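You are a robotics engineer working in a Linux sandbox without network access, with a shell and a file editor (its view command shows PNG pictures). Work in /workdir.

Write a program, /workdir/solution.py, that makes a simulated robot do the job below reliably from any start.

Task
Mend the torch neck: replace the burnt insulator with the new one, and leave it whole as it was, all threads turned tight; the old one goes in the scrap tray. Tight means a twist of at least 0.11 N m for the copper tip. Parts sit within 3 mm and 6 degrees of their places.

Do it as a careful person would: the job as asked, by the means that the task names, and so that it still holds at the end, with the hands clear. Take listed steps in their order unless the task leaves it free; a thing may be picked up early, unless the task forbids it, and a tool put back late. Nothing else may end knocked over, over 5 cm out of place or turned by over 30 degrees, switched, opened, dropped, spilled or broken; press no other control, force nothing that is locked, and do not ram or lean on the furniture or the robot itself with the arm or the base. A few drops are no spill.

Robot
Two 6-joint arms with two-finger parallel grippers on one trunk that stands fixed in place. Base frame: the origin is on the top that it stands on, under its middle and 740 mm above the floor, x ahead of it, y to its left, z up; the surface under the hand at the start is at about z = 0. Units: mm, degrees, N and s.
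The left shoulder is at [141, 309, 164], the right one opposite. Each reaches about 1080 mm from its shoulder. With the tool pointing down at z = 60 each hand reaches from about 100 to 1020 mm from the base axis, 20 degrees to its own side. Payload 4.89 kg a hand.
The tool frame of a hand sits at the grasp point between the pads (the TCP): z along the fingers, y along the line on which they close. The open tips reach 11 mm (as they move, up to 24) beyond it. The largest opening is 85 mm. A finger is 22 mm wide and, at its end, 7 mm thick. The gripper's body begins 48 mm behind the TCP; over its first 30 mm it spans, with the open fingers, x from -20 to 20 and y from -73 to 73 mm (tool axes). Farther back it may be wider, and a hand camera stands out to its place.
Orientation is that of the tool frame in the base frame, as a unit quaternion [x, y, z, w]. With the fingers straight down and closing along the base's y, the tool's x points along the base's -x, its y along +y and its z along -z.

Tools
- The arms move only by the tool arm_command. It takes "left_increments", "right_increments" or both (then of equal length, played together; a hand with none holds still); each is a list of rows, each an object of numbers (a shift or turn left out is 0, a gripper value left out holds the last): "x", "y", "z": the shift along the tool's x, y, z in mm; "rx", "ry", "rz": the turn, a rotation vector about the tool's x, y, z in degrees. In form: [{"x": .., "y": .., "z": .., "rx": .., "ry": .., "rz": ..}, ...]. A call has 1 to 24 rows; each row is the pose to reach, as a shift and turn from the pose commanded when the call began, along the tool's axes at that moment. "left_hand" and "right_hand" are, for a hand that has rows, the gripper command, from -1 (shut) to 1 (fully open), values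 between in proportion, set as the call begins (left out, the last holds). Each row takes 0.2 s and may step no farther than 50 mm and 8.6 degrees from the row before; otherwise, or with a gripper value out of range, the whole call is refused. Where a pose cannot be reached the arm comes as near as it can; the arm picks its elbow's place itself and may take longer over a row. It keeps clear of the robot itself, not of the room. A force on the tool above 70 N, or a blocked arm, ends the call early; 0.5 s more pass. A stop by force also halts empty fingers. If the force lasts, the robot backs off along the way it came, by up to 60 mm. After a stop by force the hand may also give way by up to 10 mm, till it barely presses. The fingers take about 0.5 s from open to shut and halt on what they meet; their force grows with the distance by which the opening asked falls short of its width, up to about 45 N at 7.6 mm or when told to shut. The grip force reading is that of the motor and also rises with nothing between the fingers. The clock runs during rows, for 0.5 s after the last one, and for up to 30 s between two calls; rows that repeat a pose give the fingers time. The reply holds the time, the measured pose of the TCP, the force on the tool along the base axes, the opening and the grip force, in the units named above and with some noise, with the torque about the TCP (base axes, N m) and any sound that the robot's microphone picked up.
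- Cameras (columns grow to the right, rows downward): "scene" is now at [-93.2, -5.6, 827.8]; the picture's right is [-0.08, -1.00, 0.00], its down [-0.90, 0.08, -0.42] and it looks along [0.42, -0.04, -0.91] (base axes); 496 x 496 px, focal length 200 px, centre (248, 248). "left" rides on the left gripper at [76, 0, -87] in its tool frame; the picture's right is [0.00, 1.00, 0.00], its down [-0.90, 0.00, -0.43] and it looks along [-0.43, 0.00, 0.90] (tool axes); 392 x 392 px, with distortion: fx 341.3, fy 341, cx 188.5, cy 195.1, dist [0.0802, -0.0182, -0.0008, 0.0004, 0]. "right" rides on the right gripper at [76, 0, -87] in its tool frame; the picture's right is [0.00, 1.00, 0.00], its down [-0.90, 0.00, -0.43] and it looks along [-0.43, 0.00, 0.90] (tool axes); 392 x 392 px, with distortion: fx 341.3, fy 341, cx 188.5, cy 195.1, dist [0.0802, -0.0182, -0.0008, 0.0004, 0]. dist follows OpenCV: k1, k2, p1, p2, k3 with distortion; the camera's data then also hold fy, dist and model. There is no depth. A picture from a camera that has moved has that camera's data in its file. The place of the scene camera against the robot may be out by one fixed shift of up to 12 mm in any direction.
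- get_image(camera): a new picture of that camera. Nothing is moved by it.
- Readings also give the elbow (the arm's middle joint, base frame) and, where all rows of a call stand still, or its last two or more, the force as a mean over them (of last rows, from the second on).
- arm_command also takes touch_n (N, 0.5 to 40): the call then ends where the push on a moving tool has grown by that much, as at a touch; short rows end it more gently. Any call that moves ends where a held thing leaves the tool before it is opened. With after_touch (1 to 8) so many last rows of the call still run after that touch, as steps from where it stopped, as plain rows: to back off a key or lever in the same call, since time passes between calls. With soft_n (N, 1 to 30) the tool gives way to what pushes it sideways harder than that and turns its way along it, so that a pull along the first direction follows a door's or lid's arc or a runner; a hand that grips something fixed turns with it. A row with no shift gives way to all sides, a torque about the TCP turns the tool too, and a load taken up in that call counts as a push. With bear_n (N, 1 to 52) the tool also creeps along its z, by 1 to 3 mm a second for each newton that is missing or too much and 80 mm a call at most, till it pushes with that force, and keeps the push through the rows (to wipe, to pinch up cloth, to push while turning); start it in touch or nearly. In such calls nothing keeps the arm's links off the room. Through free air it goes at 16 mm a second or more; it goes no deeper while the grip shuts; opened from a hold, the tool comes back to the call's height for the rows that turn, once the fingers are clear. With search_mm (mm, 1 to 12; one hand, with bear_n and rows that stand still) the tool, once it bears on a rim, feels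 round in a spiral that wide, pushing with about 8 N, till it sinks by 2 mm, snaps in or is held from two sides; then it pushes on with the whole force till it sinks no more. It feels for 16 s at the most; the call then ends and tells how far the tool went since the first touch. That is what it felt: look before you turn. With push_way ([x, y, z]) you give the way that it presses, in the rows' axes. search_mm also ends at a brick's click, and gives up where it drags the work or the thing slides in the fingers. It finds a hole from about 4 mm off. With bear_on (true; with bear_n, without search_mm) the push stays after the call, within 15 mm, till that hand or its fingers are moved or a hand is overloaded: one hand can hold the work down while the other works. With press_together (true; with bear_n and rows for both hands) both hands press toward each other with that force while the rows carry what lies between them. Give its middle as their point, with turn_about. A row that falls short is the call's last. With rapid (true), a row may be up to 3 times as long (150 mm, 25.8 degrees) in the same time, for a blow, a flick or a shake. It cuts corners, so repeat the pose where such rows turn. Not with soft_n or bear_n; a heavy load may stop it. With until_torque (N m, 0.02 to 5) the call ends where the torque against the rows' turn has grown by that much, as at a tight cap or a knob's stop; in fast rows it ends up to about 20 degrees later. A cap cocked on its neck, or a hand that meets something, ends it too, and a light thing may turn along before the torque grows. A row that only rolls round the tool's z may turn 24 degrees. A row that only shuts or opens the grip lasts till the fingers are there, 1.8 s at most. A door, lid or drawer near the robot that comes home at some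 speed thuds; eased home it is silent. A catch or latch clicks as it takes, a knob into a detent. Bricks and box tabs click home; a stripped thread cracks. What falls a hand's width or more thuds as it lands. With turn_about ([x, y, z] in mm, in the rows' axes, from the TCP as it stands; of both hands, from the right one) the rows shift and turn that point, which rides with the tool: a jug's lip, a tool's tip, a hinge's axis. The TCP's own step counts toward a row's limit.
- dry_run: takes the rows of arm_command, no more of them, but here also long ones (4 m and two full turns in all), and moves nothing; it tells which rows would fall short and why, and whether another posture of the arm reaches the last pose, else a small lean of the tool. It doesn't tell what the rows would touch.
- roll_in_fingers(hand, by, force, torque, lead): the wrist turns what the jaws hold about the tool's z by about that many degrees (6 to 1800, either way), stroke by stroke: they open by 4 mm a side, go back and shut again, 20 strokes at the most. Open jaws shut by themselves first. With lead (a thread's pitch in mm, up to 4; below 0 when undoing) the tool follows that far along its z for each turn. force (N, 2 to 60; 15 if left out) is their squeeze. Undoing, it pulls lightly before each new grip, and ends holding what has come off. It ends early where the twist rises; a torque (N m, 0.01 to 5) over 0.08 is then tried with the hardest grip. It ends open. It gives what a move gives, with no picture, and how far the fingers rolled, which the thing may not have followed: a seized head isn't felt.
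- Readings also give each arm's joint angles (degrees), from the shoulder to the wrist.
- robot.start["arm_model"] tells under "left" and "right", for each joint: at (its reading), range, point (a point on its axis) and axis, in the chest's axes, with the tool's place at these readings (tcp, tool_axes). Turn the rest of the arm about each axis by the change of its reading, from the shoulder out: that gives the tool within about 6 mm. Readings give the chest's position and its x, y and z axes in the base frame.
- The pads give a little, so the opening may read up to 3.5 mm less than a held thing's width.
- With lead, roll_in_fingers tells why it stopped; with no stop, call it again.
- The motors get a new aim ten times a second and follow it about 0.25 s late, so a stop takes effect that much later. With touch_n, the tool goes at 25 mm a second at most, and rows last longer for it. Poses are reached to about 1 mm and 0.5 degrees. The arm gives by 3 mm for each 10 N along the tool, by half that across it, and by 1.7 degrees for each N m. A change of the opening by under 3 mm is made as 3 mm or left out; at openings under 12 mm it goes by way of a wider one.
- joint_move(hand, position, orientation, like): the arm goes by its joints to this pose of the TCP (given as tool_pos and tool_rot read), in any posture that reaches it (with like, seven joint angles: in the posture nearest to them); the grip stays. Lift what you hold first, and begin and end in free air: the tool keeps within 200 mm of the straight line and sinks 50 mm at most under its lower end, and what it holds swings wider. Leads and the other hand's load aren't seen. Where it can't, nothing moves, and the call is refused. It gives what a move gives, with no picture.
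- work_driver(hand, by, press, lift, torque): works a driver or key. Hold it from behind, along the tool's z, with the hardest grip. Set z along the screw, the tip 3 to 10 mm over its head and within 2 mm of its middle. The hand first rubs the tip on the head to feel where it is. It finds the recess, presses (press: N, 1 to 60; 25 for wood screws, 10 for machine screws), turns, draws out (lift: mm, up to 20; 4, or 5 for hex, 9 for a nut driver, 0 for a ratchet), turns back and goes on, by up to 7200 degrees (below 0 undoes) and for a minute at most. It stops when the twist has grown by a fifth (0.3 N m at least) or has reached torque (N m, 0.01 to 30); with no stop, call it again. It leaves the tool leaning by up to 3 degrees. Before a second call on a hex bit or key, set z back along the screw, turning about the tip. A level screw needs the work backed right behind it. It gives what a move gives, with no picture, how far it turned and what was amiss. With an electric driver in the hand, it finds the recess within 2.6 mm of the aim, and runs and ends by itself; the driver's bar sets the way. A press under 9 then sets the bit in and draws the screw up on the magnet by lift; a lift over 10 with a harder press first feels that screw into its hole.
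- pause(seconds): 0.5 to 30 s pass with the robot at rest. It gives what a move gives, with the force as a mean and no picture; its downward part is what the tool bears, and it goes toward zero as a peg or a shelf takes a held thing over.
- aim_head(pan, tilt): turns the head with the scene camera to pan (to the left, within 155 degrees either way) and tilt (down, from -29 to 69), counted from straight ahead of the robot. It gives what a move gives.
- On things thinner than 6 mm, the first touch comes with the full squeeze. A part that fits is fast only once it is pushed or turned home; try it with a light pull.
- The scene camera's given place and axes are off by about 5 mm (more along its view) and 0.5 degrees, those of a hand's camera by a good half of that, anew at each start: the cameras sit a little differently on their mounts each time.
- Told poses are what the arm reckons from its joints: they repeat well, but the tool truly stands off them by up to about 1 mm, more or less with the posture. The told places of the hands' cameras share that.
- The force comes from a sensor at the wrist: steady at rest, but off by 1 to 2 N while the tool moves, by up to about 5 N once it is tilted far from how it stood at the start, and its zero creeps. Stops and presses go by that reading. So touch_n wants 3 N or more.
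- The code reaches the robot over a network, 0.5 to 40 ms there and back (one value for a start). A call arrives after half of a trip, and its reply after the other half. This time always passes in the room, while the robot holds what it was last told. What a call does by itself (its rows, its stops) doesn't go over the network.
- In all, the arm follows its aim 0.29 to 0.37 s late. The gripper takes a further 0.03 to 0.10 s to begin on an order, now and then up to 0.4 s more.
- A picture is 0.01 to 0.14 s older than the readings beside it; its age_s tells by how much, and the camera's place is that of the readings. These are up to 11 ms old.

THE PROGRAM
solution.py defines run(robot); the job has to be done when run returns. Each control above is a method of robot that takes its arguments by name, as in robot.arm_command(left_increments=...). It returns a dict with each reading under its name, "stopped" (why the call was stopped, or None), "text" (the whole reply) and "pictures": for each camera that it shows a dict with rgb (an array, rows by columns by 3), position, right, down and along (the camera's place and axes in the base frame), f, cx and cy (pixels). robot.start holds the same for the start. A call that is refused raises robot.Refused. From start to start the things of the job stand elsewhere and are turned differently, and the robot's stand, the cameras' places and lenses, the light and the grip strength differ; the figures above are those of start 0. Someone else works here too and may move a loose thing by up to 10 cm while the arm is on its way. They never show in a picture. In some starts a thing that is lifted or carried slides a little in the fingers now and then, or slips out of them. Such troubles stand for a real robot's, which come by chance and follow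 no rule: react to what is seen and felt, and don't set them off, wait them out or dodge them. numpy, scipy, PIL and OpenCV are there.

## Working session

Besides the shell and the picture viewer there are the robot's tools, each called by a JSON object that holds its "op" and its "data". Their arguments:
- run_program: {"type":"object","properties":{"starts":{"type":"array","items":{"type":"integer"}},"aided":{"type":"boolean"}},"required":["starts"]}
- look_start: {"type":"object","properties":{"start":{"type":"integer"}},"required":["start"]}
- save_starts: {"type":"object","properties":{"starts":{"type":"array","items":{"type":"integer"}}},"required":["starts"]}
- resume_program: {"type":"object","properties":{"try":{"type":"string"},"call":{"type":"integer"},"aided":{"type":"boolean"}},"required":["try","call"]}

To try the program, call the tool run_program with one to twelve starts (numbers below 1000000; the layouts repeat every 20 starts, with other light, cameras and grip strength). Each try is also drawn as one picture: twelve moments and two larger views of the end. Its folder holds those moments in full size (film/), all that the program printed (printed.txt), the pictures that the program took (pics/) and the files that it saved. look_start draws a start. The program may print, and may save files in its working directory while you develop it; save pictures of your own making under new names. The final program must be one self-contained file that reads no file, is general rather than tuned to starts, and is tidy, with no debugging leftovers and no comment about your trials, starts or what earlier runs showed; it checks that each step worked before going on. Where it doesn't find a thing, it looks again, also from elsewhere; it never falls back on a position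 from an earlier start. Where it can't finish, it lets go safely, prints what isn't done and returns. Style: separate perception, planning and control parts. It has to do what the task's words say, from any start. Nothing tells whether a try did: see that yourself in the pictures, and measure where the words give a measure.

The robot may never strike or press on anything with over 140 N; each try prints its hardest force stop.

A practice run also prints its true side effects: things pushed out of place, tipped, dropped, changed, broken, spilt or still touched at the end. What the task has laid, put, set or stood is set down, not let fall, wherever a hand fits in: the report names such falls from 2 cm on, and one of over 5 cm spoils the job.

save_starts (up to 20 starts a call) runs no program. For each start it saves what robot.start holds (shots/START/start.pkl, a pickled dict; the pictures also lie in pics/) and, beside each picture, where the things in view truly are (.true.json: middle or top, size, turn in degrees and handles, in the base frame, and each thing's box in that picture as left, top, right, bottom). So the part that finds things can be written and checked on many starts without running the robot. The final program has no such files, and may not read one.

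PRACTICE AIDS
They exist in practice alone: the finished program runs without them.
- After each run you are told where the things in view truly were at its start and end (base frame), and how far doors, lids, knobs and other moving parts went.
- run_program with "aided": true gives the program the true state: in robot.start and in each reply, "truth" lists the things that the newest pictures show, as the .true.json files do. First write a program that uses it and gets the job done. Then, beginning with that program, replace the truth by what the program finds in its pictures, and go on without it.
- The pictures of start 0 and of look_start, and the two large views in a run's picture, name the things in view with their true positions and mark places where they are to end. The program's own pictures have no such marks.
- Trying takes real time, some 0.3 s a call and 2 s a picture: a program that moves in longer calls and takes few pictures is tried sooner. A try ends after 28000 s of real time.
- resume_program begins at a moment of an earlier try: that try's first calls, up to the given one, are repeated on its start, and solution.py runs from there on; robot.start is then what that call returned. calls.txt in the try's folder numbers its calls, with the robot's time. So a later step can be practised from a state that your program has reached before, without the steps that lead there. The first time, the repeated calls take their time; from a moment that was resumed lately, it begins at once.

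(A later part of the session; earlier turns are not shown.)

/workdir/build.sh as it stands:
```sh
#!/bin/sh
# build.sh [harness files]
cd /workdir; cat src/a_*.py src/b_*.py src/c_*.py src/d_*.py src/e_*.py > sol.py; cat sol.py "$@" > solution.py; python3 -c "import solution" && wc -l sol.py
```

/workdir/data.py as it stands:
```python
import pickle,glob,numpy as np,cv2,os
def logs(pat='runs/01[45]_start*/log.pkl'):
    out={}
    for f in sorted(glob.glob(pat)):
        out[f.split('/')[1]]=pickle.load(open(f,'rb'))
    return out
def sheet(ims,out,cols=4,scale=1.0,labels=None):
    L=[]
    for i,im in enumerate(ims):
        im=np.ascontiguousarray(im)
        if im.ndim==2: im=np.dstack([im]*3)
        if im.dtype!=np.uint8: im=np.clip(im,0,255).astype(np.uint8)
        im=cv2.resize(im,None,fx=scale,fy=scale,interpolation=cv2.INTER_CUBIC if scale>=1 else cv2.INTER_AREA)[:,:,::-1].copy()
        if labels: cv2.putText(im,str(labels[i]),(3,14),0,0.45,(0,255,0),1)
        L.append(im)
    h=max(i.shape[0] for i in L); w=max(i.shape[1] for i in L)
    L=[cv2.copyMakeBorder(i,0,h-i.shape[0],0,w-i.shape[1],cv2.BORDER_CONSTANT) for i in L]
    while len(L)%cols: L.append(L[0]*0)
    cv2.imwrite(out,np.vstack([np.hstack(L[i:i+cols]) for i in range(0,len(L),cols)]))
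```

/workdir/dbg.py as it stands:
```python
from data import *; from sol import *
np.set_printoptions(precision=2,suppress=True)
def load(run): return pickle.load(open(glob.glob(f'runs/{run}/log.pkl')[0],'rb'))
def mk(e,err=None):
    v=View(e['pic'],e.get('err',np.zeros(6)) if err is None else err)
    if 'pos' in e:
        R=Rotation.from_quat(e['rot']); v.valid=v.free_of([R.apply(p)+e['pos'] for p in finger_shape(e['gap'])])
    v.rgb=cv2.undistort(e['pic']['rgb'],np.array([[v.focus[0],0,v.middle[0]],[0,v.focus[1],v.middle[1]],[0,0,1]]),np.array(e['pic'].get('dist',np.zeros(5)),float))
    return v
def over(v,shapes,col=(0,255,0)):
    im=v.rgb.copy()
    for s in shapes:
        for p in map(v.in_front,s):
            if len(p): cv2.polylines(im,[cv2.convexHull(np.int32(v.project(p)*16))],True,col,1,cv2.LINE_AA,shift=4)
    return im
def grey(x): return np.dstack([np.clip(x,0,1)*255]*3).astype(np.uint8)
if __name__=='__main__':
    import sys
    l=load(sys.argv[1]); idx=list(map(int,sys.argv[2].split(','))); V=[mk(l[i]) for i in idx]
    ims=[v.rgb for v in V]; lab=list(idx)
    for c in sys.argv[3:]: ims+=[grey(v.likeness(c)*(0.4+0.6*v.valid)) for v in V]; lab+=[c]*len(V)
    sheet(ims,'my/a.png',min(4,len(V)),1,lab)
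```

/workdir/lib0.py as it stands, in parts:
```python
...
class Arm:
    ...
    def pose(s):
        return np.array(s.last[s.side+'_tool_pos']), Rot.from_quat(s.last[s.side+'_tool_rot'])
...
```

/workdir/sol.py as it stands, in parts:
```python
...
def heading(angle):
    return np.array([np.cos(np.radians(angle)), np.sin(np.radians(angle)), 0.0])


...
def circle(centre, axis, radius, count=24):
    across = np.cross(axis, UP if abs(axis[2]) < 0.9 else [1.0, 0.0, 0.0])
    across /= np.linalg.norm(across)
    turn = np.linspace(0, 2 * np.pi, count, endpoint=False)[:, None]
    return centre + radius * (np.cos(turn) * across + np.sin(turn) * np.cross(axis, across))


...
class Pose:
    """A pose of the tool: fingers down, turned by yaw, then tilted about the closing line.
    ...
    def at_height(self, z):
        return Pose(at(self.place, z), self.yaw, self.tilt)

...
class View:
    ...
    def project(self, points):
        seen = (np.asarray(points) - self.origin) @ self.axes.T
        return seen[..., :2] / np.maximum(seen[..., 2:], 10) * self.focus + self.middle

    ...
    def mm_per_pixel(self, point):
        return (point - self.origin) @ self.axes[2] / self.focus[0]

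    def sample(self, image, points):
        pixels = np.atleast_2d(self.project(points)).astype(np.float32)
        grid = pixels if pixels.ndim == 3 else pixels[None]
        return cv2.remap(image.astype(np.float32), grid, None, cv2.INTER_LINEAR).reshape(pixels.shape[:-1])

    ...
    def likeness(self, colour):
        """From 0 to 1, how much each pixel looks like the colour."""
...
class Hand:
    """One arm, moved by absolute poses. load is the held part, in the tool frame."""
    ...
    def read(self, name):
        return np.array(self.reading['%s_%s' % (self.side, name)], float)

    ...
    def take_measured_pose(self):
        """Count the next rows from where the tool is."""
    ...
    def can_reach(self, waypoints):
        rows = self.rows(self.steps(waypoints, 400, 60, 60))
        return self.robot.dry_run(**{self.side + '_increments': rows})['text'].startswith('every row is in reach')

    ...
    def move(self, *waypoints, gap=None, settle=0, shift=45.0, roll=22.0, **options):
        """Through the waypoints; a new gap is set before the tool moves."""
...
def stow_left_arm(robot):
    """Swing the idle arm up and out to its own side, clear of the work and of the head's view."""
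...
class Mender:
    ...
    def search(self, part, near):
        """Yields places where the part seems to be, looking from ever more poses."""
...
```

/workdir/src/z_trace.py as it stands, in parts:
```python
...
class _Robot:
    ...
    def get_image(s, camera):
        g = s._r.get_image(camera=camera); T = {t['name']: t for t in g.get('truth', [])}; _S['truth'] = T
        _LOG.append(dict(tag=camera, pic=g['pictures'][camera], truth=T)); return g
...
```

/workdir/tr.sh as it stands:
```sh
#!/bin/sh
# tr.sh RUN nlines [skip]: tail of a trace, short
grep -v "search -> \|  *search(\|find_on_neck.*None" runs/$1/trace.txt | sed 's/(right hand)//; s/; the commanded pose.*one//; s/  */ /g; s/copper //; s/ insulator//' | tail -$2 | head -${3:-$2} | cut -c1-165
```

View /workdir/runs/024_start22/film.png

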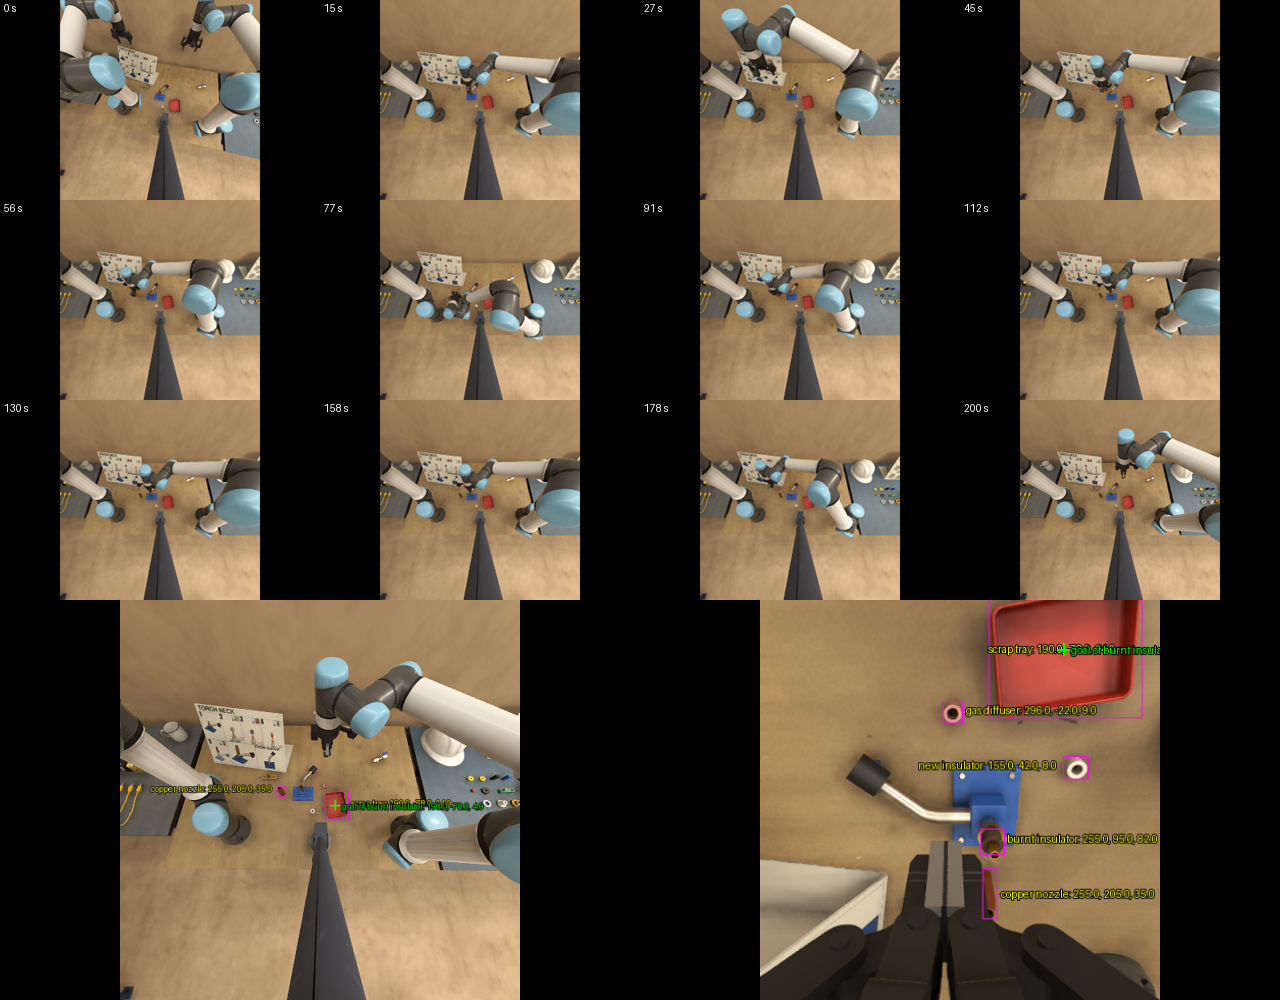

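```bash
cd /workdir; cat > where.py <<'EOF'
from dbg import *
import sys,re
for run,name in zip(sys.argv[1::2],sys.argv[2::2]):
    l=load(run); tr=open(f'runs/{run}/trace.txt').read()
    k=max(tr.rfind('DROP'),tr.rfind('left the tool')); first=int(re.search(r'look #(\d+)',tr[k:]).group(1))
    print(run,name,re.search(r'<.*?>',tr[k:]).group(0),'looks',first,'to',len(l)-1); last=None
    for i in range(first,len(l)):
        t=[t for n,t in l[i]['truth'].items() if name in n]
        if t:
            s=(t[0]['centre'],t[0]['tilt'])
            print(' #%d'%i,s if s!=last else '',end=''); last=s
    print()
EOF
python3 where.py 024_start20 burnt 024_start21 tip 024_start23 nozzle 024_start25 tip 024_start24 nozzle 024_start29 diffuser
```

```text
024_start20 burnt <[156.8 106.2 230. ] y150 t0> looks 23 to 40
 #28 ([235.0, -31.0, 8.0], 0) #29  #30  #31  #32  #33  #34  #37 
024_start21 tip <[231.   96.7 157. ] y176 t0> looks 14 to 27
 #14 ([226.0, 86.0, 28.0], 0) #15  #16  #17  #20  #21  #24  #25 
024_start23 nozzle <[406.  158.6 160.5] y75 t0> looks 52 to 62
 #52 ([326.0, 564.0, 14.0], 90) #53  #54  #55  #56  #57  #58  #59  #60  #61  #62 
024_start25 tip <[339.1 213.2 156.9] y162 t0> looks 9 to 19
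 #16 ([167.0, 521.0, 8.0], 90) #18 
024_start24 nozzle <[301.8 -27.9 199. ] y0 t0> looks 8 to 38
 #8 ([301.0, -41.0, 14.0], 90) #9  #10  #11  #12 ([301.0, -66.0, 14.0], 90) #13  #14  #15  #16  #17  #18  #19  #20  #21  #22  #23  #24  #25  #26  #27  #28  #29  #30  #31  #32  #33  #34  #35  #36  #37  #38 
024_start29 diffuser <[344.4 158.9 107.1] y0 t0> looks 29 to 59
 #29 ([345.0, 176.0, 10.0], 90) #30  #31  #32  #33  #34  #35  #36  #37  #38  #39  #40  #41  #42  #43  #44  #45  #46  #47  #48  #49  #50  #51  #52  #53  #54  #55  #56  #57  #58  #59 
```

```bash
cd /workdir; cat > show.py <<'EOF'
from dbg import *
import sys
ims=[];lab=[]
for a in sys.argv[1:]:
    run,idx,name,*col=a.split(':'); l=load(run)
    for i in map(int,idx.split(',')):
        v=mk(l[i]); t=[t for n,t in l[i]['truth'].items() if name in n]
        for im in [v.rgb.copy()]+[grey(v.likeness(c)*(0.4+0.6*v.valid)) for c in col]:
            if t: cv2.circle(im,tuple(map(int,v.project(np.array(t[0]['centre'])))),int(40/v.mm_per_pixel(np.array(t[0]['centre']))),(0,255,0),1)
            ims.append(im); lab.append('%s #%d'%(run[-2:],i))
sheet(ims,'my/a.png',min(4,len(ims)),1,lab)
EOF
python3 show.py 024_start20:28,29:burnt:soot 024_start21:14:tip:copper 024_start23:54,61:nozzle 024_start25:16,18:tip 024_start24:14:nozzle 024_start29:33:diffuser; ./tr.sh 024_start20 200 | sed -n '/DROP burnt/,$p' | head -24;
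```

```text
 257.3 DROP burnt at <[156.8 106.2 230. ] y150 t0>
 258.8 sight(burnt)
 262.1 look #23 <[159.7 31.3 250. ] y0 t0>
 262.1 find_part(burnt) -> None 
 265.5 look #24 <[159.7 31.3 250. ] y180 t0>
 265.5 find_part(burnt) -> None 
 272.6 look #25 <[190. -24.8 380. ] y0 t0>
 272.6 find_part(burnt) -> None 
 275.5 look #26 <[190. 275.2 380. ] y0 t0>
 275.5 find_part(burnt) -> None 
 278.1 look #27 <[325.7 85.2 380. ] y0 t0>
 278.1 find_part(burnt) -> <burnt [235.7 -30. 8. ] up> 
 285.2 look #28 <[235.7 -30. 62. ] y-105 t0>
 285.2 find_part(burnt,([235.7 -30. 8. ],130)) -> <burnt [180.4 -36.4 11. ] lying 86 slope 0> err [-54.6 -5.4 3. ] tilt 0 yaw -96.0
 287.9 look #29 <[180.4 -36.4 96. ] y-105 t0>
 290.5 look #30 <[180.4 -36.4 161. ] y0 t0>
 290.5 find_part(burnt,([180.4 -36.4 11. ],130)) -> None 
 293.9 look #31 <[ 325.7 -114.8 380. ] y0 t0>
 293.9 find_part(burnt) -> <burnt [236. -29.8 8. ] up> err [1. 1.2 0. ] tilt 0 yaw -96.0
 301.3 look #32 <[236. -29.8 62. ] y-105 t0>
 301.3 find_part(burnt,([236. -29.8 8. ],130)) -> <burnt [180.4 -37.4 11. ] lying 80 slope 0> err [-54.6 -6.4 3. ] tilt 0 yaw -96.0
 304.0 look #33 <[180.4 -37.4 96. ] y-105 t0>
 306.5 look #34 <[180.4 -37.4 161. ] y0 t0>
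 306.5 find_part(burnt,([180.4 -37.4 11. ],130)) -> None 
```

View /workdir/my/a.png

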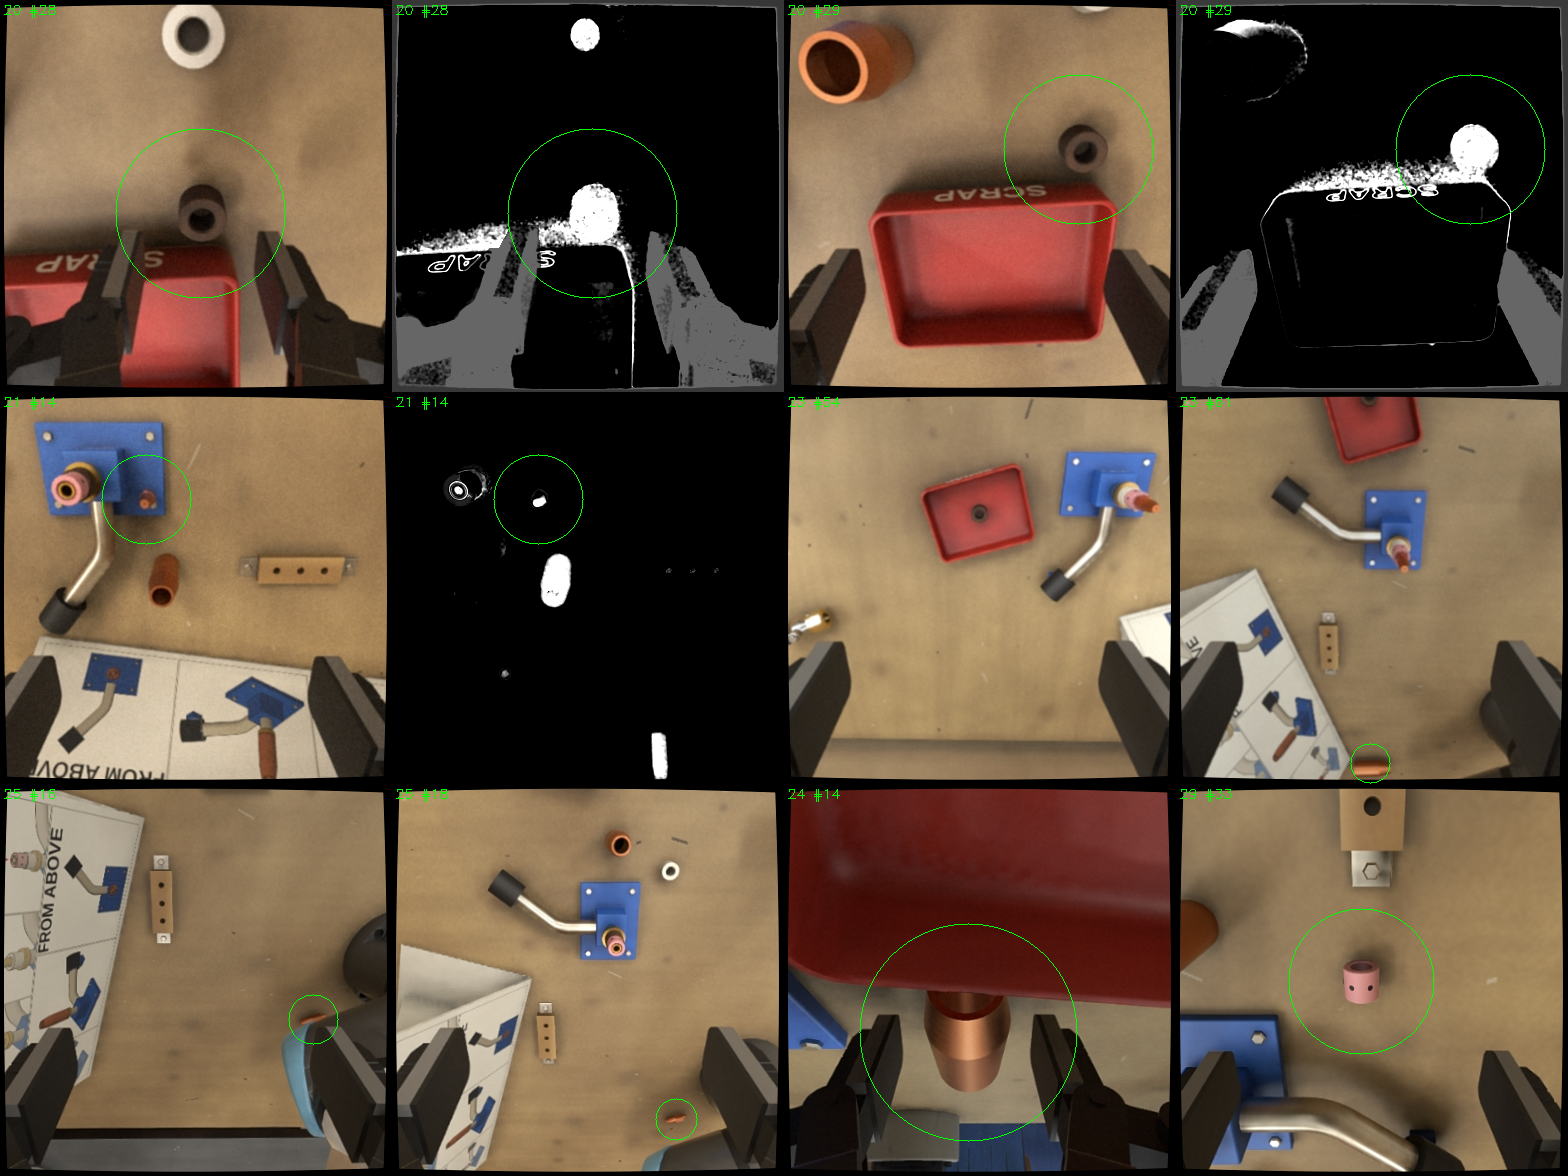

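```bash
cd /workdir; ./tr.sh 024_start29 140 | sed -n '/DROP gas/,$p' | grep -v "look #\|sight\|find_part" | head -16; ./tr.sh 024_start24 140 | grep -v "look #\|sight\|find_part" | head -12; cat > t7.py <<'EOF'
from dbg import *
l=load('024_start21')
for i in (14,15):
    v=mk(l[i]); pts=np.array([[226,86,z] for z in range(12,48,5)],float)
    print(np.c_[v.sample(v.tint[...,0],pts),v.sample(v.tint[...,1],pts),v.sample(v.light,pts)].T)
EOF
python3 t7.py
```

```text
 266.8 DROP gas diffuser at <[344.4 158.9 107.1] y0 t0>
 276.1 stand_up(<diffuser [344.4 175.9 9. ] lying 91 slope -3>)
 276.1 take(<diffuser [344.4 175.9 9.5] lying 91 slope 0>,G<[344.1 192.1 28.4] y-89 t-35> w19 g39)
 281.2 feel_down(28.35,5) -> False at [344.7 192.5 28.4] F [-0.6 -0.1 1.3] Tz 0.05 gap 38.8 gf 0
 283.2 find_again(<diffuser [344.4 175.9 9.5] lying 91 slope 0>) -> None 
 284.2 take -> False 
 289.9 stand_up(<diffuser [344.6 176.1 9.2] lying 91 slope -2>)
 289.9 take(<diffuser [344.6 176.1 9.5] lying 91 slope 0>,G<[344.2 192.3 28.4] y-89 t-35> w19 g39)
 296.8 feel_down(28.35,5) -> False at [344.6 192.7 28.1] F [-1. -0.4 1.7] Tz 0.10 gap 39.6 gf 0
 298.8 find_again(<diffuser [344.6 176.1 9.5] lying 91 slope 0>) -> None 
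 299.7 take -> False 
 305.3 stand_up(<diffuser [344.4 176.2 9.5] lying 91 slope -2>)
 305.3 take(<diffuser [344.4 176.2 9.5] lying 91 slope 0>,G<[344.1 192.4 28.4] y-89 t-35> w19 g39)
 312.2 feel_down(28.35,5) -> False at [344.4 192.4 27.6] F [-0.3 -0.6 2.2] Tz 0.03 gap 38.8 gf 0
 312.2 find_again(<diffuser [344.4 176.2 9.5] lying 91 slope 0>) -> None 
 313.1 take -> False 
 22.7 find_stand_turn([305.3 46. ]) -> 0.10 
 31.9 find_block(white,60,(8000,400000),0.50,([305.3 46. ],550)) -> [555.7 287.5 288.2] 
 31.9 find_block(red,14,(2000,25000),0.70) -> [ 401.7 -107.4 80. ] 
 31.9 find_rack() -> [402.5 237.2 90. ] 
 31.9 bring(nozzle)
 31.9 lift_off(<nozzle [305.3 46. 109. ] up>)
 31.9 take(<nozzle [305.3 46. 109. ] up>,G<[305.3 46. 118. ] y0 t0> w28 g48)
 40.7 feel_down(118.00,5) -> False at [305.3 46.5 118.3] F [ 0.1 -0.5 0.6] Tz 0.01 gap 48.0 gf 0
 44.7 grip(<nozzle [305.3 46. 109. ] up>,28) -> True at [305.4 45.9 118.4] F [-0.6 -3.6 0.8] Tz -0.01 gap 27.9 gf 45
 44.7 take -> True 
 46.2 !! heard: pop <[305.4 46.2 142. ] y0 t0> Tz -0.02
 47.3 lift_off -> True 
[[ 0.31  0.33  0.35  0.34  0.31  0.32  0.35  0.33]
 [ 0.18  0.13  0.04 -0.04 -0.07 -0.12 -0.18 -0.13]
 [-0.78 -0.8  -0.78 -0.58 -0.35 -0.29 -0.35 -0.3 ]]
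[[ 0.41  0.39  0.41  0.43  0.43  0.28  0.26  0.29]
 [ 0.09  0.   -0.09 -0.26 -0.36 -0.14 -0.14 -0.19]
 [-1.1  -1.   -0.96 -0.94 -0.73 -0.1   0.1   0.01]]
```

```bash
cd /workdir; cat > src/x_map.py <<'EOF'
def _m(robot):
    stow_left_arm(robot); h=Hand(robot,'right'); h.move(h.pose.at_height(420)); h.move(Pose(np.array([300.,150,420]),60),settle=2)
    l=Hand(robot,'left')
    for b in (100,160):
        if b>100:
            l.reading=h.reading; l.take_measured_pose(); y=l.pose.yaw
            l.move(*(Pose(np.array([60,420,540.])+heading(a)*460,y+a-100) for a in range(110,b+1,10)))
        print('stow',b,l.reading['left_joint angles'] if b>100 else h.reading['left_joint angles'])
        for x in (330,260,190,120,50):
            row=''
            for y in (260,330,400,470,540,610,680):
                s=''
                for yaw in (-90,0,90,180):
                    s+='+' if h.can_reach([Pose(np.array([330.,y,200]),yaw),Pose(np.array([x,y,200.]),yaw),Pose(np.array([x,y,30.]),yaw)]) else '.'
                row+=s+' '
            print(x,row)
        robot.get_image(camera='scene')
_main=_m
EOF
./build.sh src/z_trace.py src/x_map.py
```

```text
1489 sol.py
```

{"op": "run_program", "data": {"starts": [25], "aided": true}}

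```text
start 25: the program ran to its end; ended at 13 s after 145 calls; force stops 0; side effects: none; picture: runs/025_start25/film.png
truly, at the start (base frame, mm): new insulator middle [230.0, 75.0, 8.0], turned -44.0 degrees; copper nozzle middle [305.0, 145.0, 109.0], turned -90.0 degrees; neck scrap top [360.0, -103.0, 4.0], turned -103.0 degrees; leaflet middle [569.0, 406.0, 133.0], turned -106.0 degrees; ball valve lever middle [526.0, -299.0, 48.0], turned to 0.0 degrees (shut 90.0, open 0.0); ball valve middle [520.0, -285.0, 22.0], turned -65.0 degrees; scrap tray middle [360.0, -103.0, 14.0], turned -103.0 degrees
truly, at the end (base frame, mm): new insulator middle [230.0, 75.0, 8.0], turned -44.0 degrees; copper tip middle [305.0, 145.0, 121.0], turned -90.0 degrees; copper nozzle middle [305.0, 145.0, 109.0], turned -90.0 degrees; neck scrap top [360.0, -103.0, 4.0], turned -103.0 degrees
truly, parts that move: ball valve lever turns from 90 (shut) to 0 (open) degrees: 0 at the start, 0 to 0 on the way, 0 at the end
stow 100 [-117.0, -0.2, 0.0, 60.7, 60.6, 90.0, -56.9]
330 ++++ ++++ +.++ .... .... .... .... 
260 ++++ .+++ .... .... .... .... .... 
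190 ++++ .... .... .... .... .... .... 
120 ..+. .... .... .... .... .... .... 
50 ..+. .... .... .... .... .... .... 
CRASH , in play
    raise Trouble('the %s arm was held up: %s' % (self.side, stopped or 'it fell short'))
<run_path>.Trouble: the left arm was held up: it fell short

real 49 sim 8
```

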